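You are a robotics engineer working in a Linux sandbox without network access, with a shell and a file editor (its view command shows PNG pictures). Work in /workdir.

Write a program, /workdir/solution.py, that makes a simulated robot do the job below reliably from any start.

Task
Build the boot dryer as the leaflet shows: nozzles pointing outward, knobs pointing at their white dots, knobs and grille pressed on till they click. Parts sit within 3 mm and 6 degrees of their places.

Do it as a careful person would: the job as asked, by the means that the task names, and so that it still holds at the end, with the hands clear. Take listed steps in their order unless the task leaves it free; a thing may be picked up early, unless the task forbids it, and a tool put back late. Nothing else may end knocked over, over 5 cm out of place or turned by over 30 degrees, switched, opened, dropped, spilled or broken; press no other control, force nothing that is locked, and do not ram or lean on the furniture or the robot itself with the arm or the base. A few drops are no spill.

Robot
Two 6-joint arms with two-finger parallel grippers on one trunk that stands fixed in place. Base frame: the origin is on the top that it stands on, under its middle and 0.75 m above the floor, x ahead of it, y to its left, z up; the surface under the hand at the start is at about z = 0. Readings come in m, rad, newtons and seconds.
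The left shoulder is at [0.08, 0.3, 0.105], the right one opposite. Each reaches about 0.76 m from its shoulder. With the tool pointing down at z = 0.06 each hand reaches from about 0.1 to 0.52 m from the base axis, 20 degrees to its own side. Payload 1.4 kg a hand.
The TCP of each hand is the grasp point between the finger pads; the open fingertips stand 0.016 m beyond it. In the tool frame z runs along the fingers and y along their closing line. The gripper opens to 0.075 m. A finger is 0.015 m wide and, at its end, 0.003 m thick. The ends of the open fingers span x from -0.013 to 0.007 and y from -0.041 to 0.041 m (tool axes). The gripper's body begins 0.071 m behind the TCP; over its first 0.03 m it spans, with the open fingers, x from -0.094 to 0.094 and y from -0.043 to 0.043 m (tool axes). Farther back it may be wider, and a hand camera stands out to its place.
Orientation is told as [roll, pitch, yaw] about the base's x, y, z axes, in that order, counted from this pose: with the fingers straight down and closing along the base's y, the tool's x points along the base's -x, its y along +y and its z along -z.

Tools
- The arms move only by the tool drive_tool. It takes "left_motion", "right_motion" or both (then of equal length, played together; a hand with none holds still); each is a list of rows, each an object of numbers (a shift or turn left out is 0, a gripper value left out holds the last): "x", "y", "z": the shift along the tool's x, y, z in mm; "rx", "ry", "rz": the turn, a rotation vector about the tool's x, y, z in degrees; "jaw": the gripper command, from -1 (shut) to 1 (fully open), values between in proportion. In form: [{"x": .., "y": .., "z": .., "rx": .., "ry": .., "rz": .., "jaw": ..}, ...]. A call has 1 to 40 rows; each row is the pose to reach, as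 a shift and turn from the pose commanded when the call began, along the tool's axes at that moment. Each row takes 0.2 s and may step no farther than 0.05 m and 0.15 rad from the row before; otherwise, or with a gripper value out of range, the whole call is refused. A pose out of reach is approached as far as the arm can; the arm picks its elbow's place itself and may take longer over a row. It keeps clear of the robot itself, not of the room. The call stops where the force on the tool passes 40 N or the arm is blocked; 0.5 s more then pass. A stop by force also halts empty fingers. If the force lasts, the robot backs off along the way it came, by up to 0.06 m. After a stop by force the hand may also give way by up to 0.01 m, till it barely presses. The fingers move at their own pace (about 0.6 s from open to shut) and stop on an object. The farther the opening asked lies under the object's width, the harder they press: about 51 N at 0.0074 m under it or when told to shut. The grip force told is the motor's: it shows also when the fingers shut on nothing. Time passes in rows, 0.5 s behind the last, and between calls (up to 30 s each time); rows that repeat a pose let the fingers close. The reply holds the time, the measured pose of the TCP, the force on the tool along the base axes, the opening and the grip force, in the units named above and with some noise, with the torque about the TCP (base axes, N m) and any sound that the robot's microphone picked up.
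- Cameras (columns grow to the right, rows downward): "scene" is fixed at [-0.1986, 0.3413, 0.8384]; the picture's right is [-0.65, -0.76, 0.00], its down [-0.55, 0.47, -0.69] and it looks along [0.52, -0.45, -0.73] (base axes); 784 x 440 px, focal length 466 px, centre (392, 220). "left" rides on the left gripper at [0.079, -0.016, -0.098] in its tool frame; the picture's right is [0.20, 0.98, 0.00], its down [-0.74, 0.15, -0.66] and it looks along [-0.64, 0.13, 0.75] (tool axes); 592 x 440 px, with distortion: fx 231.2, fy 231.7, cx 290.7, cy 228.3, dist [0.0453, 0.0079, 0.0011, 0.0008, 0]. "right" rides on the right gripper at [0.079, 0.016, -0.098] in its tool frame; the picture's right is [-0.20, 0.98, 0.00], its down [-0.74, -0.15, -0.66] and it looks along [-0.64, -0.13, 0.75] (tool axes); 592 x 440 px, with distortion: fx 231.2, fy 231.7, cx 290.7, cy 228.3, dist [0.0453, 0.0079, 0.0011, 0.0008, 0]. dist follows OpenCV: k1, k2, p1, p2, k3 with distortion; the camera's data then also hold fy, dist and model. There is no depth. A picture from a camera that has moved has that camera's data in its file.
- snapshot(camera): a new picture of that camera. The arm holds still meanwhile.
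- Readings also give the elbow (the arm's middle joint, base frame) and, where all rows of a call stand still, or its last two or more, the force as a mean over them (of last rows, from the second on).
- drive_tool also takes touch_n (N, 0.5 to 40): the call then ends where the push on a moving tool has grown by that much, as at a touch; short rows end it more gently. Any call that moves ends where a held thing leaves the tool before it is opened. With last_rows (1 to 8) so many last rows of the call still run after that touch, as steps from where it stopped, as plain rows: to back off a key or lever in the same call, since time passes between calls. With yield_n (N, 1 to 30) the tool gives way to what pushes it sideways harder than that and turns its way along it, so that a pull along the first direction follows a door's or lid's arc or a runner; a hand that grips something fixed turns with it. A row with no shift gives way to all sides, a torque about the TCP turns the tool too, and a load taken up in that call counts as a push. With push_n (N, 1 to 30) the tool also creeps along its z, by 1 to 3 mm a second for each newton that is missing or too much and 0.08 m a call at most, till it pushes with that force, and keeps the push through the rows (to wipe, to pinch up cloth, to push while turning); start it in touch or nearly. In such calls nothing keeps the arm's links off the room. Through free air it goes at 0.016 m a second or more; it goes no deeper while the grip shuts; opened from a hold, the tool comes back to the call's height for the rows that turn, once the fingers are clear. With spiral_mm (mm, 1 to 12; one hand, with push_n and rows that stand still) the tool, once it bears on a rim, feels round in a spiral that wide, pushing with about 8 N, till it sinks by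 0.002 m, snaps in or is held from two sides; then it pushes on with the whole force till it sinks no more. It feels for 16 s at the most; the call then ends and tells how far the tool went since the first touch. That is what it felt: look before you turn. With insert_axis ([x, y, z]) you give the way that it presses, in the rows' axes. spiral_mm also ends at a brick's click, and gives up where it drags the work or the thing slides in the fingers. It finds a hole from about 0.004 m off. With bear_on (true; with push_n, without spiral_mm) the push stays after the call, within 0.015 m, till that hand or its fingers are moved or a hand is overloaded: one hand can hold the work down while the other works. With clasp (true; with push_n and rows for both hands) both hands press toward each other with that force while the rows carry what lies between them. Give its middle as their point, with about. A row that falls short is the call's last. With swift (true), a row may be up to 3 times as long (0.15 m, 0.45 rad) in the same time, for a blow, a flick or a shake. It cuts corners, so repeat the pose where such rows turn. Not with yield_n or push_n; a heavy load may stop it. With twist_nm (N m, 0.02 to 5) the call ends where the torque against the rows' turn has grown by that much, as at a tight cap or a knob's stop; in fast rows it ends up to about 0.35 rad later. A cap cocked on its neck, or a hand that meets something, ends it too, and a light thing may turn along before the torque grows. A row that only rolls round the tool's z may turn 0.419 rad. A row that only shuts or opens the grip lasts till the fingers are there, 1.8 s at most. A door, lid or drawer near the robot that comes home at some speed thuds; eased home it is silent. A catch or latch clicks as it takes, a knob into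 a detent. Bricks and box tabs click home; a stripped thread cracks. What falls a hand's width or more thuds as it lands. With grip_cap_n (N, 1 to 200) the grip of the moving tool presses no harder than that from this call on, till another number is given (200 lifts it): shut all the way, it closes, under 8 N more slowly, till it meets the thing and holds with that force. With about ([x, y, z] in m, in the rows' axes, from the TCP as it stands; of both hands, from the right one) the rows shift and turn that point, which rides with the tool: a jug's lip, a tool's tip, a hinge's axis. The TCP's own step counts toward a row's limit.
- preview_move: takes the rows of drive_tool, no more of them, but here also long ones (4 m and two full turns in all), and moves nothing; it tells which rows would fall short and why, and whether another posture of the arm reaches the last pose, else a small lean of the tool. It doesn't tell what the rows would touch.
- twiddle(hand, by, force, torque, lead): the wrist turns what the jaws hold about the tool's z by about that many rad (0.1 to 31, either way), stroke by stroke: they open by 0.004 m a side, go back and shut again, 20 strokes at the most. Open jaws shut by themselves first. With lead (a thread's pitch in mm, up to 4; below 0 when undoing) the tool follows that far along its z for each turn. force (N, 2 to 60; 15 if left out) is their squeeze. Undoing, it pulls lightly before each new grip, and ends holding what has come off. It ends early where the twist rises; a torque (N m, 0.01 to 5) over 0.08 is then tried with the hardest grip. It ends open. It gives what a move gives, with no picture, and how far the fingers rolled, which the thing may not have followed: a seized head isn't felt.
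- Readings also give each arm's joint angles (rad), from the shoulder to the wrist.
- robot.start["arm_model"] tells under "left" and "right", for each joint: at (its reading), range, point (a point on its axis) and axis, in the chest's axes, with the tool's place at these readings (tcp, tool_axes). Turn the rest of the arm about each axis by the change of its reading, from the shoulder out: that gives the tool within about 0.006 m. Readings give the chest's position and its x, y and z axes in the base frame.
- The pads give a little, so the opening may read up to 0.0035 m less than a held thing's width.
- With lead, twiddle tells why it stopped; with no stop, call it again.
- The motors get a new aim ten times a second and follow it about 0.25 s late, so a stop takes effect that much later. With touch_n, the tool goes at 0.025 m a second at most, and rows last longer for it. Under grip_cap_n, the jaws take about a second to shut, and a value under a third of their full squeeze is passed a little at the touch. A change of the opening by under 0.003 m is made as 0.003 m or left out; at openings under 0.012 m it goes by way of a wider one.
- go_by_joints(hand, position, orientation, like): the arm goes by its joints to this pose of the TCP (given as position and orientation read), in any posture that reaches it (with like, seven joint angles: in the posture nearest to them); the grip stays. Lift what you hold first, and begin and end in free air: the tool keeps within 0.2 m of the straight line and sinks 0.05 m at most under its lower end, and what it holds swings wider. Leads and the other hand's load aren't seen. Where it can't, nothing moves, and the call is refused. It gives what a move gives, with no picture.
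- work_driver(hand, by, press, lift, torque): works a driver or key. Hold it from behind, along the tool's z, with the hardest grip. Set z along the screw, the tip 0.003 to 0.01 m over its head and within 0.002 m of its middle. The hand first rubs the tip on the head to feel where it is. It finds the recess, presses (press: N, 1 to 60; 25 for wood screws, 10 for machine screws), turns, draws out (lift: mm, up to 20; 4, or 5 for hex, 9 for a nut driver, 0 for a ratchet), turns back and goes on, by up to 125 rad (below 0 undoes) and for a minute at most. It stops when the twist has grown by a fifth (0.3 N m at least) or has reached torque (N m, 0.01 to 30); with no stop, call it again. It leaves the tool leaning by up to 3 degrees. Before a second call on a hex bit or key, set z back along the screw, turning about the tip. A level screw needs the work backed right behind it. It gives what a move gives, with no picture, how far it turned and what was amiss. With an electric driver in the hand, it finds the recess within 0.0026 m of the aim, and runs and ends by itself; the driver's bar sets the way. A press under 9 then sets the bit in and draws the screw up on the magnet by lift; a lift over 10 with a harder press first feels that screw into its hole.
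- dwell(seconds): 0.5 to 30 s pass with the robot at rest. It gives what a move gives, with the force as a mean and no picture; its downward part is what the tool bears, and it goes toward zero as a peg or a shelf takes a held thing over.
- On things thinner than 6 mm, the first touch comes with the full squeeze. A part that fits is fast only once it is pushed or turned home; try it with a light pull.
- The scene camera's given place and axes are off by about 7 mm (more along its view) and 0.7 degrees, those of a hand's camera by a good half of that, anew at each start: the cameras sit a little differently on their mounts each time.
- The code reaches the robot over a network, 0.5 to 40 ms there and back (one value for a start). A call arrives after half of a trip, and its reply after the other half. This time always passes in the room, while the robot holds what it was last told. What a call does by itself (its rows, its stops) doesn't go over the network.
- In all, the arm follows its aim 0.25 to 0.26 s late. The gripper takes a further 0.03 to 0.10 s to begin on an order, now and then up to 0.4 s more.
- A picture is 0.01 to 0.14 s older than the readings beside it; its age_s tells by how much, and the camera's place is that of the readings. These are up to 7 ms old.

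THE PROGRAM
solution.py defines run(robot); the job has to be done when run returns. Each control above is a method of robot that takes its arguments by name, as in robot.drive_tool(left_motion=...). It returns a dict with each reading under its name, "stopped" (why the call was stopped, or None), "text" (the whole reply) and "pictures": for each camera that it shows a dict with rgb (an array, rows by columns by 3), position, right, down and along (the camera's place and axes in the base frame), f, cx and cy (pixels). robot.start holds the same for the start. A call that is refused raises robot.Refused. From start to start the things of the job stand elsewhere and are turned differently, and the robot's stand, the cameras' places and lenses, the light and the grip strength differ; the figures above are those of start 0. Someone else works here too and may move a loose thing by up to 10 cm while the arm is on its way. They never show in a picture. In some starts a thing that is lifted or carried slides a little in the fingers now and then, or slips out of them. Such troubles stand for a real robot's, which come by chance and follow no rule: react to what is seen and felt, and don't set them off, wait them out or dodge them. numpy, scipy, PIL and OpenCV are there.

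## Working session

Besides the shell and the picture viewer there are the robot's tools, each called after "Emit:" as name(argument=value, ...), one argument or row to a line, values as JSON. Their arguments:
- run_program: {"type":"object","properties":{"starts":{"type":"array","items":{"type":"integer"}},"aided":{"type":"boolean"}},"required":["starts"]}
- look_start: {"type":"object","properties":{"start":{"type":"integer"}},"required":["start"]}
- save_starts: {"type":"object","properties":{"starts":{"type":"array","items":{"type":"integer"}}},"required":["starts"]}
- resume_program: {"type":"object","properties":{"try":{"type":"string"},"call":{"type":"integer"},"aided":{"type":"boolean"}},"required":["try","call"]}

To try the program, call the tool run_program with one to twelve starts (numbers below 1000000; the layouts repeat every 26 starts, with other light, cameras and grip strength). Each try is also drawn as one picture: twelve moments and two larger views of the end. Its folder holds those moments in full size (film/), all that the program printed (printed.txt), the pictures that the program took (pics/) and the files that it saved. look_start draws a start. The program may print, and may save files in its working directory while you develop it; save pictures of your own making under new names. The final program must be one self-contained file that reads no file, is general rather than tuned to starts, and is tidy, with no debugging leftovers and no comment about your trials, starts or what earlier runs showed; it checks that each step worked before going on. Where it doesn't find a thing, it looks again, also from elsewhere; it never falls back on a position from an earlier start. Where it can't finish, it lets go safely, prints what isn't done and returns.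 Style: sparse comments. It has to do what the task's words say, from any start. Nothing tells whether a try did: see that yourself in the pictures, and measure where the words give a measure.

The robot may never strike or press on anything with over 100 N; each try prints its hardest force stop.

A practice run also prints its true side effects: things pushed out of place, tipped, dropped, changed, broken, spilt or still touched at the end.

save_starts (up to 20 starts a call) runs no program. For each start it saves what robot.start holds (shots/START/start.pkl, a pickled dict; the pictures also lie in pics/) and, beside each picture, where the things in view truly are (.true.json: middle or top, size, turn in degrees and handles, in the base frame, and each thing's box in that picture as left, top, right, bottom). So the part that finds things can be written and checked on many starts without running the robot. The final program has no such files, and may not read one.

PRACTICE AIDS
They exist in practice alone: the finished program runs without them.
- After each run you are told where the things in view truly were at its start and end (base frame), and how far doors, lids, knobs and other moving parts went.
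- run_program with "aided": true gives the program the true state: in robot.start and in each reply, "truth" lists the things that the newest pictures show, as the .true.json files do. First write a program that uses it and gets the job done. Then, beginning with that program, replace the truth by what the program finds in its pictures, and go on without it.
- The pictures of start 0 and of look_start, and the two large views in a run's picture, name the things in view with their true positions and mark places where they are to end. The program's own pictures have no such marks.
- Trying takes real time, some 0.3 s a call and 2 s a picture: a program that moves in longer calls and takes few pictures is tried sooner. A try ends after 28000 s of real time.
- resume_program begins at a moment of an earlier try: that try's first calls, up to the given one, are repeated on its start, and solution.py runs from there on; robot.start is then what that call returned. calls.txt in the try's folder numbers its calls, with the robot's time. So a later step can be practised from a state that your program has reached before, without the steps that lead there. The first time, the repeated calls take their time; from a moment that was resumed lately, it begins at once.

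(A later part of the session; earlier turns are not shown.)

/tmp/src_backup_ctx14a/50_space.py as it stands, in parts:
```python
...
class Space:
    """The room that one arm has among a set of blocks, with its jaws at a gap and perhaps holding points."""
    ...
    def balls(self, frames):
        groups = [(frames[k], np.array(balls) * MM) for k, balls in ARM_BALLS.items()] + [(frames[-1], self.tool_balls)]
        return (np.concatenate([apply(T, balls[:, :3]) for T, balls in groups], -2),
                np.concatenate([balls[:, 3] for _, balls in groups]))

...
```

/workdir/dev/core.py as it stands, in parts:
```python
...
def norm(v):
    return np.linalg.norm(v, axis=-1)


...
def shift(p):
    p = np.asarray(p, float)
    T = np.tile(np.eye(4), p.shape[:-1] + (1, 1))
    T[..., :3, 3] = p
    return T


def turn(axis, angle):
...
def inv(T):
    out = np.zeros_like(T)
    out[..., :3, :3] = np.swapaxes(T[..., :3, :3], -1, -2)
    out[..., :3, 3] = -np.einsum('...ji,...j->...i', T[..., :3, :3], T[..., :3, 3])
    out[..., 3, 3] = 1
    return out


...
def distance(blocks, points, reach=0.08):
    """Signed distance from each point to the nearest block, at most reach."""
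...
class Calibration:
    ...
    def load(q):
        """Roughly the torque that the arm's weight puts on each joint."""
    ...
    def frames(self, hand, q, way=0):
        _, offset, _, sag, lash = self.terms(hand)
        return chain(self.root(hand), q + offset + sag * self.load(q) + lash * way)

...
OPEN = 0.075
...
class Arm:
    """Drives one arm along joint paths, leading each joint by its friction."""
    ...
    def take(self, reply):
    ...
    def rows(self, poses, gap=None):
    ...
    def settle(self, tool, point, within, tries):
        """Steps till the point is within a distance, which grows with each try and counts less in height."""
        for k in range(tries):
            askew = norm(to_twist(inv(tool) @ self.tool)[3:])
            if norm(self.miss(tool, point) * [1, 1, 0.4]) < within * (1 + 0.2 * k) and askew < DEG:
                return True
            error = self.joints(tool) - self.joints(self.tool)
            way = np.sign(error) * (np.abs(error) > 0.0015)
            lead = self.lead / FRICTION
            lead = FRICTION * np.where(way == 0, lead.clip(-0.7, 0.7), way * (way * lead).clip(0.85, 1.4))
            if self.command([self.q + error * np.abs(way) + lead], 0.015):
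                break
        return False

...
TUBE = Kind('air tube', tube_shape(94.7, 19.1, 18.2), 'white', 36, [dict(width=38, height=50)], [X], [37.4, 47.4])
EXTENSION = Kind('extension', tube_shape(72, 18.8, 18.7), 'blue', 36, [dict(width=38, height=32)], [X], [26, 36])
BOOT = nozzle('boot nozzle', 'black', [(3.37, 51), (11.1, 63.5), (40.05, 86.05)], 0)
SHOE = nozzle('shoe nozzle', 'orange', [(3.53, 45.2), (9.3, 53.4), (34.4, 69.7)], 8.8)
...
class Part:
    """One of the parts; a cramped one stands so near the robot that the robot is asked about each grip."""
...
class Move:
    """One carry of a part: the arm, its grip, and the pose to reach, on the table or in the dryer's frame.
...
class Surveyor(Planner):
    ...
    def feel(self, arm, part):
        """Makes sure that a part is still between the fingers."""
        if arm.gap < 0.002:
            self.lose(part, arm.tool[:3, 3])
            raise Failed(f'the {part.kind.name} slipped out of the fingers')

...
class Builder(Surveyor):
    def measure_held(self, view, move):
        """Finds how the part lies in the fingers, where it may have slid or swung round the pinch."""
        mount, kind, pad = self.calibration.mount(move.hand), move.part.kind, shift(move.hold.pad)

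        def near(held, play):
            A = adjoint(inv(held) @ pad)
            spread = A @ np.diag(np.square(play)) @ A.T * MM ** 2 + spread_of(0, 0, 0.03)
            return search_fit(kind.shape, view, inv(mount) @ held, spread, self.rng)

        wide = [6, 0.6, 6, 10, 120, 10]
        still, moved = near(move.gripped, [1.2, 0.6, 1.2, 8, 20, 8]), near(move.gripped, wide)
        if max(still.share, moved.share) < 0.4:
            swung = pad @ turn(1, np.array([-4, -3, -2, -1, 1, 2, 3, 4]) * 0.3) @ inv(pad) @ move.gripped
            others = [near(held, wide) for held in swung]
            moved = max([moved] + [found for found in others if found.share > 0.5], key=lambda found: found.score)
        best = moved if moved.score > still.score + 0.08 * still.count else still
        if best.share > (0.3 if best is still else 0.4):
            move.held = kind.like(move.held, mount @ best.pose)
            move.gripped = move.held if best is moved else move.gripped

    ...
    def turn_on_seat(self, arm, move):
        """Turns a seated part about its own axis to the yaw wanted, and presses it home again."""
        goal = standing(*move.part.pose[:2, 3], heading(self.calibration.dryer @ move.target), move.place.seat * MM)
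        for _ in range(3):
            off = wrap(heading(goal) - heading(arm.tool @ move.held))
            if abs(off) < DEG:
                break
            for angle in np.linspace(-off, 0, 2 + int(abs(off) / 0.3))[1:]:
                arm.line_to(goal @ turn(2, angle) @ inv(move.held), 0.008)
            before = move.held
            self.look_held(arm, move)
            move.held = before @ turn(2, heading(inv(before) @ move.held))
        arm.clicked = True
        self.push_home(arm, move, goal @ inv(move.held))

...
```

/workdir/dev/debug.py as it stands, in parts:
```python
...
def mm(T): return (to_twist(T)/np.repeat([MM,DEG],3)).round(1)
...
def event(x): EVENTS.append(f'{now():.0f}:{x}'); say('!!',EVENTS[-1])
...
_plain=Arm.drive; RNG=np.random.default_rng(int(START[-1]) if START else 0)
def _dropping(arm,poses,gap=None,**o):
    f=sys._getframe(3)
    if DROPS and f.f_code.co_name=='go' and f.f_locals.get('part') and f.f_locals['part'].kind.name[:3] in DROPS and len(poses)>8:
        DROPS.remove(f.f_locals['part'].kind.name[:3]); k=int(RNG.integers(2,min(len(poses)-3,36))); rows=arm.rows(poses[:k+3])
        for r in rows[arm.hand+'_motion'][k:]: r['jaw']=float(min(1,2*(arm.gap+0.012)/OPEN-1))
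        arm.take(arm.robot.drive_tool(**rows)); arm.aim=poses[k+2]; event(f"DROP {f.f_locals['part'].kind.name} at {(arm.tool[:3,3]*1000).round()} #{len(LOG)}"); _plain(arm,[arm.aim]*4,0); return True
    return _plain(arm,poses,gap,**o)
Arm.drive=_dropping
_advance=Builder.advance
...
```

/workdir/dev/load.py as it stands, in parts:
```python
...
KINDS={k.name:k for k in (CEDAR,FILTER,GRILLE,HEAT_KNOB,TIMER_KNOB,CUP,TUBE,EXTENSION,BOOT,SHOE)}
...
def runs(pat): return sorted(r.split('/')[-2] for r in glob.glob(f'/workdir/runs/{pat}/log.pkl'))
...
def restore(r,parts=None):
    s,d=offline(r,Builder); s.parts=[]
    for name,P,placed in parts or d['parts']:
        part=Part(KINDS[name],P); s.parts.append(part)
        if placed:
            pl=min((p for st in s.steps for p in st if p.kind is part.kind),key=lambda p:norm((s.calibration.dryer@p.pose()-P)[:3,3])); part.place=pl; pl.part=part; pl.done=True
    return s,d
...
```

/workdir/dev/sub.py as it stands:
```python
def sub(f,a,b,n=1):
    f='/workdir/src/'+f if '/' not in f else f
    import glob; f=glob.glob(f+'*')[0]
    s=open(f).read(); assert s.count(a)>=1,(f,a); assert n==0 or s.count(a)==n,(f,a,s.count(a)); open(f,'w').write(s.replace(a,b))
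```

View /workdir/v/a.png

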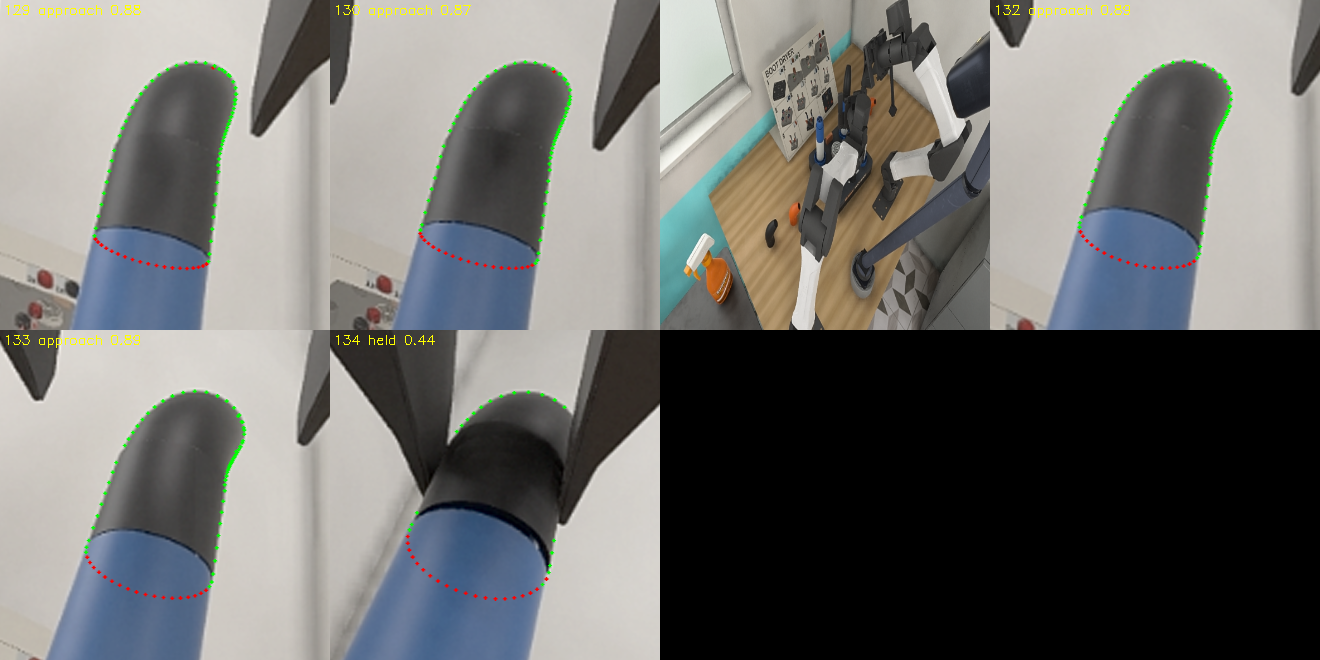

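```bash
cd /workdir/dev; cat ../src/50_space.py; cat > t108.py <<'EOF'
from load import *
np.set_printoptions(precision=1,suppress=True,linewidth=200)
s,d=restore('044_start246')
s.parts=[p for p in s.parts if p.kind is not SHOE and not (p.kind is BOOT and p.place.y>0)]
for q in ([-1282,490,1506,-309,-670,-145],[-1268,545,1417,-290,-653,-145],[-1262,554,1409,-293,-634,-142],[-1245,609,1312,-265,-603,-142]):
    q=np.array(q)/1000; c,r=Space(s.calibration,'left',[],OPEN).balls(s.calibration.frames('left',q)); out=[]
    for p in s.parts:
        x=distance(p.blocks,c)-r; k=x.argmin()
        if x[k]<0.03: out.append((p.kind.name,p.place.x,p.place.y,round(x[k]*1000,1),int(k),(c[k]*1000).round().tolist(),r[k]))
    print(out)
EOF
python3 t108.py; ls ../runs/044_start246/film | head -20; grep -n "t.*9[01][0-9]\.\|t.*89[0-9]\." ../runs/044_start246/calls.txt | head -5
```

```text
# ---------------------------------------------------------------- free space

def finger_balls(gap):
    """Balls (x, y, z, radius) that fill the fingers, in the tool frame."""
    balls = [(-82, 12, -63, 11), (-89, 5, -57, 5), (-89, 20, -57, 5), (1, 20, -57, 5)]
    for z in (14, 7, -2, -14, -29, -46, -62):
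        r = min(1.7 + 0.145 * (16 - z), 11)
        near, far = 7.3 - 0.05 * z - r, max(1.02 * z - 18, -68) + r
        balls += [(x, r, z, r) for x in np.linspace(near, far, 2 + int((near - far) / (2 * r + 6)))]
    return np.array([(x, side * (y + gap / MM / 2), z, r) for x, y, z, r in balls for side in (1, -1)]) * MM


def hand_balls(hand, gap):
    y = MOUNT[hand][1, 3] / MM
    palm = [(x, k, -90, 20) for x in (-8, -42, -76) for k in (-30, 0, 30)]
    palm += [(-85, k, -80, 10) for k in (-34, -11, 11, 34)]
    palm += [(x, k, -80, 10) for x in (-59, -25, 3) for k in (-34, 34)]
    camera = [(82, y, -101, 21), (56, y, -112, 12), (32, y, -118, 14)]
    return np.r_[finger_balls(gap), np.array(palm + camera + [(-44, 0, -130, 38)]) * MM]


def lowest(tools, balls):
    """The height of the hand's lowest point, with more to spare under the palm than under the fingers."""
    radii = balls[:, 3] + 0.011 * (balls[:, 2] < -0.07)
    return (tools[..., 2, :3] @ balls[:, :3].T - radii).min(-1) + tools[..., 2, 3]


ARM_BALLS = {1: [(0, 0, 130, 45), (0, 0, 200, 45)],
             2: [(0, 0, 0, 52), (-55, 0, 20, 48), (-60, 0, 80, 42), (-60, 0, 135, 40), (-60, 0, 190, 40)],
             3: [(0, 0, 0, 54), (-58, 0, 66, 46)], 4: [(0, 0, 0, 40)]}
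TABLE = slab([-2, -2, -1], [2, 2, 0])
STAND = [post(0 * Z, 0.036 * Z, 0.037), post([0.02, 0, 0.05], [-0.25, 0, 0.75], 0.012)]
for y in (0.3, -0.3):
    STAND += [slab([0.038, y - 0.09, 0], [0.082, y + 0.09, 0.043]), post([0.063, y, 0], [0.063, y, 0.123], 0.044)]
KEEP_OFF = 0.017
TALLEST = 0.105


class Space:
    """The room that one arm has among a set of blocks, with its jaws at a gap and perhaps holding points."""

    def __init__(self, calibration, hand, blocks, gap, held=np.zeros((0, 3)), keep_off=KEEP_OFF):
        self.calibration, self.hand, self.blocks, self.keep_off = calibration, hand, blocks, keep_off
        self.tool_balls = np.r_[hand_balls(hand, gap), np.c_[held, np.zeros(len(held))]]

    def balls(self, frames):
        groups = [(frames[k], np.array(balls) * MM) for k, balls in ARM_BALLS.items()] + [(frames[-1], self.tool_balls)]
        return (np.concatenate([apply(T, balls[:, :3]) for T, balls in groups], -2),
                np.concatenate([balls[:, 3] for _, balls in groups]))

    def clearance(self, q):
        """Room to the blocks, and to where the robot, going by its readings, stops short of its stand or arm."""
        centres, radii = self.balls(self.calibration.frames(self.hand, q))
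        room = (distance(self.blocks, centres) - radii).min(-1)
        centres, _ = self.balls(chain(SHOULDER[self.hand], q))
        stand = (distance(STAND, centres[..., 2:, :], 0.1) - radii[2:]).min(-1)
        bulky = centres[..., np.isin(radii, (0.020, 0.021)), None, :]
        own = (norm(bulky - centres[..., None, :7, :]) - radii[:7] - 0.015).min((-1, -2))
        return np.minimum(room, np.minimum(stand, own) - self.keep_off)

    def height(self, q):
        """How far the hand and its load are over the table."""
        return lowest(self.calibration.tool(self.hand, q), self.tool_balls)

    def route(self, start, goal):
        """Postures from start to goal with free straight joint moves between them, high over the table."""
        ends = np.array([start, goal])
        tools, steps = self.calibration.tool(self.hand, ends), np.arange(1, 7)[:, None] * 0.025
        rooms, heights = self.clearance(ends) - trail(ends), self.height(ends) - trail(ends)
        lifted = self.calibration.joints(self.hand, np.r_[raised(tools, steps[:, None]), backed_off(tools, steps)])
        lifted, rng = in_range(self.hand, lifted, 0.05), np.random.default_rng(0)

        def free(q):
            away = self.calibration.tool(self.hand, q)[:, None, :3, 3] - tools[:, :3, 3]
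            high = self.height(q) - trail(q) > np.minimum(TALLEST, (heights - 0.01 + 0.6 * norm(away[..., :2])).min(1))
            inside = joint_room(self.hand, q) > min(0.04, joint_room(self.hand, ends).min() - 0.001)
            inside &= outreach(q) > min(0.05, outreach(ends).min() - 0.005)
            needed = np.minimum(margin, (rooms - 0.002 + 0.1 * norm(away)).min(1))
            return high & inside & (self.clearance(q) - trail(q) > needed)

        for margin in (0.018, 0.013, 0.008):
            path = find_way(ends, lifted, free, rng)
            if path is not None:
                return cut_corners(path, free)
        raise Failed('there is no free path')


def free_part(a, b, free):
    """The postures on the line from a to b up to the first that isn't free, and whether that is all of it."""
    line = densify(np.array([a, b]), 0.03)
    for k in range(1, len(line), 12):
        good = free(line[k:k + 12])
        if not good.all():
            return line[:k + good.argmin()], False
    return line, True


def find_way(ends, hints, free, rng):
    """Grows a tree of free moves from each end, first toward the hints, till the two meet."""
    trees = [[[end]] for end in ends]

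    def grow(tree, target):
        branch = min(tree, key=lambda branch: norm((branch[-1] - target) * [1, 1, 0.8, 0.5, 0.4, 0.25]))
        line, whole = free_part(branch[-1], target, free)
        if whole or len(line) > 4:
            branch = branch + [line[-1 if whole else -3]]
            tree.append(branch)
        return branch, whole

    for k in range(600):
        side = k % 2
        known = len(trees[side])
        target = trees[side][rng.integers(known)][-1] + rng.normal(0, 0.6, 6) * rng.random() - [0, 0.1, 0, 0, 0, 0]
        near, _ = grow(trees[side], hints[k // 2, side] if k < 2 * len(hints) else target)
        if len(trees[side]) > known:
            far, met = grow(trees[1 - side], near[-1])
            if met:
                return np.array(near + far[-2::-1])[::1 - 2 * side]
    return None


def cut_corners(path, free):
    """The postures after the first on a shorter way along a free path."""
    for _ in range(2):
        dense, kept = densify(path, 0.25), [0]
        while kept[-1] < len(dense) - 1:
            ahead = range(len(dense) - 1, kept[-1] + 1, -1)
            kept.append(next((k for k in ahead if free_part(dense[kept[-1]], dense[k], free)[1]), kept[-1] + 1))
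        path = dense[kept[::-1]]
    return path[1:]
[('air tube', 68.2, 85.2, np.float64(26.0), 7, [167.0, -80.0, 285.0], np.float64(0.054)), ('boot nozzle', 68.2, -85.2, np.float64(26.0), 7, [167.0, -80.0, 285.0], np.float64(0.054)), ('heat knob', -37.7, 0, np.float64(26.0), 7, [167.0, -80.0, 285.0], np.float64(0.054)), ('air tube', -68, 85.2, np.float64(26.0), 7, [167.0, -80.0, 285.0], np.float64(0.054)), ('drip cup', 68.2, -85.2, np.float64(26.0), 7, [167.0, -80.0, 285.0], np.float64(0.054)), ('drip cup', -68, 85.2, np.float64(26.0), 7, [167.0, -80.0, 285.0], np.float64(0.054)), ('extension', 68.2, 85.2, np.float64(26.0), 7, [167.0, -80.0, 285.0], np.float64(0.054)), ('drip cup', -68, -85.2, np.float64(26.0), 7, [167.0, -80.0, 285.0], np.float64(0.054)), ('extension', 68.2, -85.2, np.float64(26.0), 7, [167.0, -80.0, 285.0], np.float64(0.054)), ('timer knob', -91.9, 0, np.float64(26.0), 7, [167.0, -80.0, 285.0], np.float64(0.054)), ('grille', 30.1, 0, np.float64(26.0), 7, [167.0, -80.0, 285.0], np.float64(0.054)), ('air tube', 68.2, -85.2, np.float64(26.0), 7, [167.0, -80.0, 285.0], np.float64(0.054)), ('filter', 30.1, 0, np.float64(26.0), 7, [167.0, -80.0, 285.0], np.float64(0.054)), ('air tube', -68, -85.2, np.float64(26.0), 7, [167.0, -80.0, 285.0], np.float64(0.054)), ('cedar block', 97, 0, np.float64(26.0), 7, [167.0, -80.0, 285.0], np.float64(0.054)), ('drip cup', 68.2, 85.2, np.float64(26.0), 7, [167.0, -80.0, 285.0], np.float64(0.054))]
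[('air tube', 68.2, 85.2, np.float64(26.0), 7, [176.0, -92.0, 286.0], np.float64(0.054)), ('boot nozzle', 68.2, -85.2, np.float64(21.8), 21, [320.0, -296.0, 222.0], np.float64(0.00199)), ('heat knob', -37.7, 0, np.float64(26.0), 7, [176.0, -92.0, 286.0], np.float64(0.054)), ('air tube', -68, 85.2, np.float64(26.0), 7, [176.0, -92.0, 286.0], np.float64(0.054)), ('drip cup', 68.2, -85.2, np.float64(26.0), 7, [176.0, -92.0, 286.0], np.float64(0.054)), ('drip cup', -68, 85.2, np.float64(26.0), 7, [176.0, -92.0, 286.0], np.float64(0.054)), ('extension', 68.2, 85.2, np.float64(26.0), 7, [176.0, -92.0, 286.0], np.float64(0.054)), ('drip cup', -68, -85.2, np.float64(26.0), 7, [176.0, -92.0, 286.0], np.float64(0.054)), ('extension', 68.2, -85.2, np.float64(26.0), 7, [176.0, -92.0, 286.0], np.float64(0.054)), ('timer knob', -91.9, 0, np.float64(26.0), 7, [176.0, -92.0, 286.0], np.float64(0.054)), ('grille', 30.1, 0, np.float64(26.0), 7, [176.0, -92.0, 286.0], np.float64(0.054)), ('air tube', 68.2, -85.2, np.float64(26.0), 7, [176.0, -92.0, 286.0], np.float64(0.054)), ('filter', 30.1, 0, np.float64(26.0), 7, [176.0, -92.0, 286.0], np.float64(0.054)), ('air tube', -68, -85.2, np.float64(15.1), 77, [232.0, -210.0, 147.0], np.float64(0.021)), ('cedar block', 97, 0, np.float64(26.0), 7, [176.0, -92.0, 286.0], np.float64(0.054)), ('drip cup', 68.2, 85.2, np.float64(26.0), 7, [176.0, -92.0, 286.0], np.float64(0.054))]
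[('air tube', 68.2, 85.2, np.float64(26.0), 7, [179.0, -93.0, 285.0], np.float64(0.054)), ('boot nozzle', 68.2, -85.2, np.float64(21.4), 21, [321.0, -299.0, 220.0], np.float64(0.00199)), ('heat knob', -37.7, 0, np.float64(26.0), 7, [179.0, -93.0, 285.0], np.float64(0.054)), ('air tube', -68, 85.2, np.float64(26.0), 7, [179.0, -93.0, 285.0], np.float64(0.054)), ('drip cup', 68.2, -85.2, np.float64(26.0), 7, [179.0, -93.0, 285.0], np.float64(0.054)), ('drip cup', -68, 85.2, np.float64(26.0), 7, [179.0, -93.0, 285.0], np.float64(0.054)), ('extension', 68.2, 85.2, np.float64(26.0), 7, [179.0, -93.0, 285.0], np.float64(0.054)), ('drip cup', -68, -85.2, np.float64(26.0), 7, [179.0, -93.0, 285.0], np.float64(0.054)), ('extension', 68.2, -85.2, np.float64(25.3), 19, [321.0, -299.0, 214.0], np.float64(0.00199)), ('timer knob', -91.9, 0, np.float64(26.0), 7, [179.0, -93.0, 285.0], np.float64(0.054)), ('grille', 30.1, 0, np.float64(26.0), 7, [179.0, -93.0, 285.0], np.float64(0.054)), ('air tube', 68.2, -85.2, np.float64(26.0), 7, [179.0, -93.0, 285.0], np.float64(0.054)), ('filter', 30.1, 0, np.float64(26.0), 7, [179.0, -93.0, 285.0], np.float64(0.054)), ('air tube', -68, -85.2, np.float64(14.0), 77, [235.0, -211.0, 146.0], np.float64(0.021)), ('cedar block', 97, 0, np.float64(26.0), 7, [179.0, -93.0, 285.0], np.float64(0.054)), ('drip cup', 68.2, 85.2, np.float64(26.0), 7, [179.0, -93.0, 285.0], np.float64(0.054))]
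[('air tube', 68.2, 85.2, np.float64(26.0), 7, [190.0, -104.0, 287.0], np.float64(0.054)), ('boot nozzle', 68.2, -85.2, np.float64(16.6), 18, [378.0, -248.0, 216.0], np.float64(0.00199)), ('heat knob', -37.7, 0, np.float64(26.0), 7, [190.0, -104.0, 287.0], np.float64(0.054)), ('air tube', -68, 85.2, np.float64(26.0), 7, [190.0, -104.0, 287.0], np.float64(0.054)), ('drip cup', 68.2, -85.2, np.float64(26.0), 7, [190.0, -104.0, 287.0], np.float64(0.054)), ('drip cup', -68, 85.2, np.float64(26.0), 7, [190.0, -104.0, 287.0], np.float64(0.054)), ('extension', 68.2, 85.2, np.float64(26.0), 7, [190.0, -104.0, 287.0], np.float64(0.054)), ('drip cup', -68, -85.2, np.float64(26.0), 7, [190.0, -104.0, 287.0], np.float64(0.054)), ('extension', 68.2, -85.2, np.float64(21.4), 18, [378.0, -248.0, 216.0], np.float64(0.00199)), ('timer knob', -91.9, 0, np.float64(26.0), 7, [190.0, -104.0, 287.0], np.float64(0.054)), ('grille', 30.1, 0, np.float64(26.0), 7, [190.0, -104.0, 287.0], np.float64(0.054)), ('air tube', 68.2, -85.2, np.float64(26.0), 7, [190.0, -104.0, 287.0], np.float64(0.054)), ('filter', 30.1, 0, np.float64(26.0), 7, [190.0, -104.0, 287.0], np.float64(0.054)), ('air tube', -68, -85.2, np.float64(7.5), 77, [246.0, -224.0, 150.0], np.float64(0.021)), ('cedar block', 97, 0, np.float64(26.0), 7, [190.0, -104.0, 287.0], np.float64(0.054)), ('drip cup', 68.2, 85.2, np.float64(26.0), 7, [190.0, -104.0, 287.0], np.float64(0.054))]
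00_0s.png
01_44s.png
02_127s.png
03_200s.png
04_343s.png
05_483s.png
06_628s.png
07_722s.png
08_877s.png
09_992s.png
10_1198s.png
11_1285s.png
```

```bash
cd /workdir; for f in runs/0[234]*/debug.txt; do if ! grep -q "DROP" $f; then n=$(grep -c "left the tool\|slipped" $f); if [ $n -gt 0 ]; then echo "$(echo $f | cut -d/ -f2): $(grep "slipped" $f | sed 's/!! //; s/ out of the fingers//' | tr '\n' '|') $(grep -A12 "slipped" $f | grep -m2 "detect" | sed 's/.*views \[[^]]*\]//' | cut -c1-90 | tr '\n' ' ') $(grep -c Stopped $(dirname $f)/printed.txt)"; fi; fi; done; ls -d runs/0[234]*/debug.txt | wc -l
```

```text
020_start52: 987:F e slipped@go| 1001s detect: missing ['boot nozzle'] doubtful 16619 [('shoe nozzle', [420.0, -25.0], 0),  1019s detect: missing ['boot nozzle'] doubtful 4651 [('shoe nozzle', [420.0, -25.0], 0), (  1
020_start54: 148:F k slipped@go| 160s detect: missing [] doubtful 14004 [('air tube', [410.0, 293.0], 0), ('shoe nozzle', [ 181s detect: missing ['cedar block'] doubtful 17905 [('air tube', [410.0, 293.0], 0), ('sh  1
028_start108: 791:F n slipped@go|  [('extension', [469.0, -345.0, 18.0], 89)]  0
028_start120: 1448:F e slipped@go|  [('boot nozzle', [289.0, -544.0, -0.0], 0)]  0
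028_start123: 338:F b slipped@look_held|  [('heat knob', [261.0, 99.0, 54.0], 2)]  0
028_start128: 670:F e slipped@go|1273:F e slipped@go|  [('air tube', [314.0, -470.0, 20.0], 90)]  [('boot nozzle', [272.0, 102.0, 19.0], 85)]  0
037_start158: 1167:F e slipped@go|  [('shoe nozzle', [503.0, 308.0, 20.0], 89)]  0
037_start167: 1044:F n slipped@go|  [('extension', [304.0, 349.0, 19.0], 90)]  0
037_start184: 192:F k slipped@enter|  [('cedar block', [470.0, 119.0, 11.0], 87)]  1
043_start238: 672:F e slipped@go|  [('air tube', [394.0, -189.0, 20.0], 90)]  0
043_start240: 664:F e slipped@go|  [('air tube', [470.0, 93.0, 18.0], 90)]  0
043_start242: 1239:F e slipped@go|  [('shoe nozzle', [405.0, 209.0, 16.0], 87)]  0
044_start250: 225:F r slipped@enter|  [('filter', [373.0, -62.0, 81.0], 164)]  []  1
83
```

```bash
cd /workdir/dev; python3 - <<'EOF'
from sub import sub
sub('40',"way * (way * lead).clip(0.85, 1.4))","way * (way * lead).clip(0.85, 1.4 + k / 9))")
sub('90',"        arm.clicked = True\n","        arm.clicked = move.place.tries > 0\n")
sub('90',"""        if max(still.share, moved.share) < 0.4:
            swung = pad @ turn(1, np.array([-4, -3, -2, -1, 1, 2, 3, 4]) * 0.3) @ inv(pad) @ move.gripped
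            others = [near(held, wide) for held in swung]
            moved = max([moved] + [found for found in others if found.share > 0.5], key=lambda found: found.score)
""","""        share = max(still.share, moved.share)
        sunk = move.gripped @ shift(np.array([[-0.014], [-0.026]]) * Z)
        swung = pad @ turn(1, np.array([-4, -3, -2, -1, 1, 2, 3, 4]) * 0.3) @ inv(pad) @ move.gripped
        others = [near(held, wide) for held in [*sunk] * int(share < 0.65) + [*swung] * int(share < 0.4)]
        moved = max([moved] + [found for found in others if found.share > max(0.5, share + 0.1)],
                    key=lambda found: found.score)
""")
s=open('debug.py').read()
s=s.replace("""    return _plain(arm,poses,gap,**o)
Arm.drive=_dropping""","""    f=sys._getframe(4)
    if DROPS and f.f_code.co_name in ('enter','line_up') and sys._getframe(3).f_code.co_name=='line_to':
        key=f.f_locals['move'].part.kind.name[:3]+{'enter':'@','line_up':'^'}[f.f_code.co_name]
        if key in DROPS:
            DROPS.remove(key); poses=list(poses)[:30]+[poses[:30][-1]]*2; rows=arm.rows(poses)
            for r in rows[arm.hand+'_motion'][-3:]: r['jaw']=float(min(1,2*(arm.gap+0.008)/OPEN-1))
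            arm.take(arm.robot.drive_tool(**rows)); arm.aim=poses[-1]; _plain(arm,[arm.aim]*4,0); event(f"DROP {key} gap {arm.gap*1000:.0f} #{len(LOG)}"); return True
    return _plain(arm,poses,gap,**o)
Arm.drive=_dropping""")
open('debug.py','w').write(s)
EOF
cd ..; python3 build.py; awk 'length>120' dev/core.py; cd dev; grep -n "def search_fit" -A22 ../src/20_vision.py; cat > t109.py <<'EOF'
from load import *
import sys,time
h=int(sys.argv[1]); t0=time.time(); n=0; low=0; caught=[]
for r in (runs('044_*')+runs('043_*'))[h::2]:
    s,d=restore(r)
    for i,e in enumerate(d['meta']):
        for name,T,who,share in e['notes']:
            if who!='held': continue
            kind=KINDS[name]; held=e['mount']@T
            if share<0.65 or (kind in (TUBE,EXTENSION,SHOE,BOOT) and i%9==0):
                v=d['views'][i]; s.calibration.mount=lambda hand,m=e['mount']: m
            if share<0.65:
                m=Move(0,Part(kind,np.eye(4)),e['camera'],kind.holds[0],None,None,held=held,gripped=held); s.measure_held(v,m); x=mm(inv(held)@m.held); n+=1
                if norm(x[:3])>4: print('switch',r,i,name,round(share,2),x,flush=True)
            if kind in (TUBE,EXTENSION,SHOE,BOOT) and i%9==0:
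                wrong=held@shift(0.021*Z); m=Move(0,Part(kind,np.eye(4)),e['camera'],kind.holds[0],None,None,held=wrong,gripped=wrong); s.measure_held(v,m)
                caught.append((name[:4],round(float(mm(inv(held)@m.held)[2]))))
    if time.time()-t0>60: break
print(n,caught)
EOF
export OMP_NUM_THREADS=1; time (python3 t109.py 0 > /tmp/o0.txt 2>&1 & python3 t109.py 1 > /tmp/o1.txt 2>&1; wait); cat /tmp/o0.txt /tmp/o1.txt
```

```text
2491 lines
233:def search_fit(shape, view, T, spread, rng, blockers=()):
234-    """Fits a shape near pose T in the camera's frame, from several starts where that pose is unsure."""
235-    starts, reaches = [np.zeros(6)], [(5, 3, 2, 2)]
236-    if np.sqrt(spread.diagonal()[:3].max()) * view.focal[0] / norm(T[:3, 3]) > 2:
237-        twists = rng.multivariate_normal(np.zeros(6), 1.5 * spread, 4000)
238-        starts += list(best_guesses(view, shape, T, twists, 5, blockers))
239-        reaches = [(8, 6, 4, 3, 2, 2), (4, 3, 2, 2)]
240-    return max((fit(shape, T, 4 * spread, [(view, np.eye(4), blockers)], reach, start)
241-                for start in starts for reach in reaches), key=lambda found: found.score)
242-
243-
244-def spread_of(position, tilt, yaw):
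245-    return np.diag(np.r_[np.broadcast_to(position, 3), tilt, tilt, yaw] ** 2)
56 [('air ', 0), ('air ', 0), ('boot', 0), ('boot', 21), ('shoe', 0), ('air ', 0), ('exte', 0), ('shoe', 0), ('air ', 0), ('exte', 0), ('boot', 0), ('air ', 0), ('air ', 0), ('boot', 0), ('boot', 0), ('shoe', 0), ('air ', 0), ('exte', 0), ('shoe', 0)]
58 [('boot', 0), ('shoe', 0), ('air ', 0), ('exte', 0), ('shoe', 0), ('air ', 0), ('exte', 0), ('boot', 0), ('shoe', 0), ('air ', 0), ('exte', 0), ('boot', 0), ('boot', 0), ('air ', 0), ('exte', 0), ('boot', 0), ('shoe', 0)]
real	1m9.745s
user	2m8.250s
sys	0m3.826s
```

```bash
cd /workdir; cat > dev/config.json <<'EOF'
{"272":["ced@","fil^","gri@","hea^","dri@","air^","sho@"],
 "273":["ced^","gri^","tim@","dri^","ext@","boo^"],
 "274":["fil@","hea@","tim^","air@","ext^","sho^","boo@"],
 "278":["ced@","gri@","hea@","dri@","air@","ext@","boo@"],
 "279":["ced^","fil@","gri^","tim@","dri^","air@","sho@"]}
EOF
python3 -c "import json;json.load(open('/workdir/dev/config.json'))"; cd dev; python3 -c "import debug"
```

```text
(no output)
```

Emit:
run_program(
  starts=[272,273,274,278,279],
)

```text
start 272: the program ran to its end; ended at 2099 s after 1597 calls; force stops 0; side effects: none; picture: runs/045_start272/film.png
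truly, at the start (base frame, m): boot dryer base middle [0.301, -0.188, 0.042], turned -96.0 degrees; dryer air filter middle [0.162, 0.02, 0.014], turned 40.0 degrees; cedar scent block middle [0.417, -0.65, 0.023], turned 20.0 degrees; drip cup middle [0.618, 0.076, 0.007], turned 154.0 degrees; long air tube middle [0.452, 0.129, 0.048], turned -57.0 degrees; shoe nozzle middle [0.333, 0.102, 0.04], turned -135.0 degrees; drip cup middle [0.141, -0.492, 0.007], turned -74.0 degrees; long air tube middle [0.483, -0.16, 0.048], turned -93.0 degrees; shoe nozzle middle [0.339, -0.513, 0.04], turned 176.0 degrees; drip cup middle [0.129, 0.201, 0.007], turned 89.0 degrees; long air tube middle [0.238, 0.058, 0.048], turned -39.0 degrees; short extension tube middle [0.536, 0.068, 0.036], turned 118.0 degrees; boot nozzle middle [0.357, 0.217, 0.048], turned -126.0 degrees; drip cup middle [0.189, -0.638, 0.007], turned -154.0 degrees; long air tube middle [0.643, -0.551, 0.048], turned 13.0 degrees; short extension tube middle [0.347, -0.569, 0.036], turned -92.0 degrees
truly, at the end (base frame, m): boot dryer base middle [0.301, -0.188, 0.042], turned -96.0 degrees; cedar scent block middle [0.397, -0.199, 0.051], turned 83.0 degrees; drip cup middle [0.378, -0.11, 0.057], turned 118.0 degrees; long air tube middle [0.243, -0.095, 0.111], turned 177.0 degrees; shoe nozzle middle [0.244, -0.085, 0.179], turned 83.0 degrees; drip cup middle [0.224, -0.265, 0.057], turned -33.0 degrees; long air tube middle [0.359, -0.28, 0.111], turned -106.0 degrees; shoe nozzle middle [0.223, -0.274, 0.179], turned -98.0 degrees; drip cup middle [0.242, -0.096, 0.057], turned 173.0 degrees; long air tube middle [0.378, -0.111, 0.111], turned -30.0 degrees; short extension tube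 middle [0.378, -0.111, 0.175], turned 62.0 degrees; boot nozzle middle [0.379, -0.098, 0.238], turned 83.0 degrees; drip cup middle [0.358, -0.28, 0.057], turned -141.0 degrees; long air tube middle [0.224, -0.264, 0.111], turned 27.0 degrees; short extension tube middle [0.36, -0.28, 0.175], turned -17.0 degrees; boot nozzle middle [0.358, -0.294, 0.238], turned -95.0 degrees
truly, parts that move: small spray bottle trigger turns from 0 (shut) to 20 (open) degrees: -0 at the start, -0 to -0 on the way, -0 at the end
271 pics 2803 s; 52 events: 
yaws [-0.8, -0.5, 0.0, 1.4, -0.1, -0.9]

start 273: the program ran to its end; ended at 1498 s after 969 calls; force stops 0; side effects: none; picture: runs/045_start273/film.png
truly, at the start (base frame, m): boot dryer base middle [0.29, -0.218, 0.042], turned -99.0 degrees; dryer air filter middle [0.256, 0.007, 0.014], turned 82.0 degrees; cedar scent block middle [0.543, -0.532, 0.023], turned 89.0 degrees; drip cup middle [0.381, 0.135, 0.007], turned -91.0 degrees; long air tube middle [0.48, -0.075, 0.048], turned 11.0 degrees; shoe nozzle middle [0.467, 0.063, 0.04], turned 16.0 degrees; drip cup middle [0.122, -0.577, 0.007], turned -15.0 degrees; long air tube middle [0.478, -0.322, 0.048], turned -56.0 degrees; shoe nozzle middle [0.422, -0.503, 0.04], turned -166.0 degrees; drip cup middle [0.247, 0.113, 0.007], turned -59.0 degrees; long air tube middle [0.304, 0.205, 0.048], turned 164.0 degrees; short extension tube middle [0.154, 0.232, 0.036], turned -35.0 degrees; boot nozzle middle [0.478, 0.148, 0.048], turned 179.0 degrees; drip cup middle [0.191, -0.711, 0.007], turned -92.0 degrees; long air tube middle [0.387, -0.662, 0.048], turned 90.0 degrees; short extension tube middle [0.625, -0.576, 0.036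], turned -122.0 degrees
truly, at the end (base frame, m): boot dryer base middle [0.29, -0.218, 0.042], turned -99.0 degrees; cedar scent block middle [0.386, -0.233, 0.051], turned 82.0 degrees; drip cup middle [0.235, -0.125, 0.057], turned 71.0 degrees; long air tube middle [0.37, -0.144, 0.111], turned 2.0 degrees; shoe nozzle middle [0.237, -0.114, 0.179], turned 80.0 degrees; drip cup middle [0.345, -0.312, 0.057], turned -21.0 degrees; long air tube middle [0.345, -0.313, 0.111], turned -69.0 degrees; shoe nozzle middle [0.209, -0.302, 0.179], turned -98.0 degrees; drip cup middle [0.37, -0.144, 0.057], turned -68.0 degrees; long air tube middle [0.235, -0.124, 0.111], turned 95.0 degrees; short extension tube middle [0.369, -0.144, 0.175], turned 157.0 degrees; boot nozzle middle [0.372, -0.13, 0.238], turned 81.0 degrees; drip cup middle [0.21, -0.293, 0.057], turned -81.0 degrees; long air tube middle [0.211, -0.292, 0.111], turned 165.0 degrees; short extension tube middle [0.344, -0.313, 0.175], turned 175.0 degrees; boot nozzle middle [0.342, -0.326, 0.238], turned -100.0 degrees
192 pics 1808 s; 26 events: 
yaws [1.4, 2.2, -0.1, -1.7, -1.7, 2.1]

start 274: the program ran to its end; ended at 1936 s after 1175 calls; force stops 0; side effects: none; picture: runs/045_start274/film.png
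truly, at the start (base frame, m): boot dryer base middle [0.34, -0.091, 0.042], turned -92.0 degrees; dryer air filter middle [0.43, 0.12, 0.014], turned 98.0 degrees; cedar scent block middle [0.444, -0.304, 0.023], turned -102.0 degrees; drip cup middle [0.131, 0.109, 0.007], turned -144.0 degrees; long air tube middle [0.538, 0.159, 0.048], turned -168.0 degrees; drip cup middle [0.102, -0.6, 0.007], turned 179.0 degrees; long air tube middle [0.537, -0.489, 0.048], turned 132.0 degrees; shoe nozzle middle [0.405, -0.416, 0.04], turned 137.0 degrees; drip cup middle [0.214, 0.324, 0.007], turned 177.0 degrees; long air tube middle [0.479, 0.272, 0.048], turned 52.0 degrees; short extension tube middle [0.351, 0.208, 0.036], turned 117.0 degrees; boot nozzle middle [0.317, 0.323, 0.048], turned -168.0 degrees; drip cup middle [0.188, -0.577, 0.007], turned -76.0 degrees; long air tube middle [0.589, -0.401, 0.048], turned -144.0 degrees; short extension tube middle [0.423, -0.507, 0.036], turned -124.0 degrees; boot nozzle middle [0.258, -0.442, 0.048], turned -96.0 degrees
truly, at the end (base frame, m): boot dryer base middle [0.34, -0.091, 0.042], turned -92.0 degrees; cedar scent block middle [0.436, -0.095, 0.051], turned -92.0 degrees; drip cup middle [0.404, -0.179, 0.057], turned 34.0 degrees; long air tube middle [0.411, -0.008, 0.111], turned 150.0 degrees; shoe nozzle middle [0.268, -0.183, 0.179], turned -92.0 degrees; long air tube middle [0.405, -0.178, 0.111], turned 123.0 degrees; shoe nozzle middle [0.441, -0.245, 0.018], turned 138.0 degrees; drip cup middle [0.411, -0.008, 0.057], turned 42.0 degrees; long air tube middle [0.275, -0.003, 0.112], turned -40.0 degrees; short extension tube middle [0.411, -0.008, 0.175], turned 24.0 degrees; boot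 nozzle middle [0.412, 0.006, 0.238], turned 86.0 degrees; drip cup middle [0.269, -0.173, 0.057], turned -44.0 degrees; long air tube middle [0.268, -0.173, 0.111], turned -148.0 degrees; short extension tube middle [0.405, -0.178, 0.175], turned 174.0 degrees; boot nozzle middle [0.404, -0.192, 0.238], turned -92.0 degrees; dryer intake grille middle [0.37, -0.092, 0.061], turned 135.0 degrees
Not properly fitted: shoe nozzle
253 pics 2339 s; 49 events: 1891:SKIP shoe nozzle
yaws [-0.3, -1.7, -1.4, 0.0, -0.4]

start 278: the program ran to its end; ended at 10 s after 8 calls; force stops 0; side effects: none; picture: runs/045_start278/film.png
truly, at the start (base frame, m): boot dryer base middle [0.308, 0.089, 0.042], turned -87.0 degrees; dryer air filter middle [0.428, 0.348, 0.014], turned -26.0 degrees; cedar scent block middle [0.439, -0.379, 0.023], turned -169.0 degrees; drip cup middle [0.2, 0.423, 0.007], turned -53.0 degrees; long air tube middle [0.281, 0.61, 0.048], turned -29.0 degrees; shoe nozzle middle [0.316, 0.432, 0.04], turned 71.0 degrees; drip cup middle [0.13, -0.155, 0.007], turned -63.0 degrees; long air tube middle [0.56, -0.188, 0.048], turned -125.0 degrees; shoe nozzle middle [0.455, -0.246, 0.04], turned 108.0 degrees; drip cup middle [0.153, 0.546, 0.007], turned 85.0 degrees; long air tube middle [0.556, 0.414, 0.048], turned 117.0 degrees; short extension tube middle [0.362, 0.538, 0.036], turned -32.0 degrees; boot nozzle middle [0.451, 0.483, 0.048], turned 6.0 degrees; drip cup middle [0.302, -0.302, 0.007], turned 173.0 degrees; long air tube middle [0.627, -0.271, 0.048], turned 167.0 degrees; short extension tube middle [0.482, 0.024, 0.036], turned -105.0 degrees
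truly, at the end (base frame, m): boot dryer base middle [0.308, 0.089, 0.042], turned -87.0 degrees; dryer air filter middle [0.428, 0.348, 0.014], turned -26.0 degrees; cedar scent block middle [0.439, -0.379, 0.023], turned -169.0 degrees; long air tube middle [0.281, 0.61, 0.048], turned -29.0 degrees; shoe nozzle middle [0.316, 0.432, 0.04], turned 71.0 degrees; drip cup middle [0.13, -0.155, 0.007], turned -63.0 degrees; long air tube middle [0.56, -0.188, 0.048], turned -125.0 degrees; shoe nozzle middle [0.455, -0.246, 0.04], turned 108.0 degrees; drip cup middle [0.153, 0.546, 0.007], turned 85.0 degrees; long air tube middle [0.556, 0.414, 0.048], turned 117.0 degrees; short extension tube middle [0.362, 0.538, 0.036], turned -32.0 degrees; boot nozzle middle [0.451, 0.483, 0.048], turned 6.0 degrees; drip cup middle [0.302, -0.302, 0.007], turned 173.0 degrees; long air tube middle [0.627, -0.271, 0.048], turned 167.0 degrees; short extension tube middle [0.482, 0.024, 0.036], turned -105.0 degrees; boot nozzle middle [0.365, -0.397, 0.048], turned 80.0 degrees
Stopped because there is no free path
Not properly fitted: cedar block, filter, grille, heat knob, timer knob, drip cup, drip cup, drip cup, drip cup, air tube, air tube, air tube, air tube, extension, extension, boot nozzle, boot nozzle, shoe nozzle, shoe nozzle
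1 pics 17 s; 1 events: 
yaws []

start 279: the program ran to its end; ended at 1510 s after 978 calls; force stops 0; side effects: none; picture: runs/045_start279/film.png
truly, at the start (base frame, m): boot dryer base middle [0.299, 0.093, 0.042], turned -98.0 degrees; dryer air filter middle [0.36, 0.566, 0.014], turned -88.0 degrees; cedar scent block middle [0.169, -0.131, 0.023], turned -100.0 degrees; drip cup middle [0.569, 0.388, 0.007], turned 152.0 degrees; long air tube middle [0.478, 0.414, 0.048], turned 2.0 degrees; shoe nozzle middle [0.362, 0.454, 0.04], turned -89.0 degrees; drip cup middle [0.229, -0.268, 0.007], turned 33.0 degrees; long air tube middle [0.448, -0.293, 0.048], turned 131.0 degrees; shoe nozzle middle [0.319, -0.185, 0.04], turned -53.0 degrees; drip cup middle [0.09, 0.521, 0.007], turned -90.0 degrees; long air tube middle [0.603, 0.482, 0.048], turned -53.0 degrees; boot nozzle middle [0.286, 0.383, 0.048], turned -90.0 degrees; long air tube middle [0.098, -0.121, 0.048], turned -33.0 degrees; short extension tube middle [0.313, -0.289, 0.036], turned 178.0 degrees; boot nozzle middle [0.496, -0.374, 0.048], turned -22.0 degrees; dryer intake grille middle [0.301, 0.301, 0.011], turned -92.0 degrees
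truly, at the end (base frame, m): boot dryer base middle [0.299, 0.093, 0.042], turned -98.0 degrees; cedar scent block middle [0.395, 0.08, 0.051], turned -98.0 degrees; drip cup middle [0.377, 0.168, 0.057], turned 145.0 degrees; long air tube middle [0.243, 0.186, 0.111], turned -26.0 degrees; shoe nozzle middle [0.219, 0.007, 0.179], turned -98.0 degrees; drip cup middle [0.22, 0.017, 0.057], turned 56.0 degrees; long air tube middle [0.22, 0.018, 0.111], turned 172.0 degrees; shoe nozzle middle [0.245, 0.197, 0.179], turned 82.0 degrees; drip cup middle [0.243, 0.186, 0.057], turned -100.0 degrees; long air tube middle [0.355, -0.001, 0.111], turned -140.0 degrees; short extension tube middle [0.378, 0.168, 0.175], turned -88.0 degrees; boot nozzle middle [0.379, 0.181, 0.238], turned 82.0 degrees; drip cup middle [0.355, -0.001, 0.057], turned 50.0 degrees; long air tube middle [0.378, 0.168, 0.111], turned -16.0 degrees; short extension tube middle [0.355, -0.001, 0.175], turned 170.0 degrees; boot nozzle middle [0.353, -0.015, 0.238], turned -98.0 degrees
196 pics 1658 s; 26 events: 
yaws [1.2, 2.5, -0.2, 0.2, -1.3, 0.5]
```

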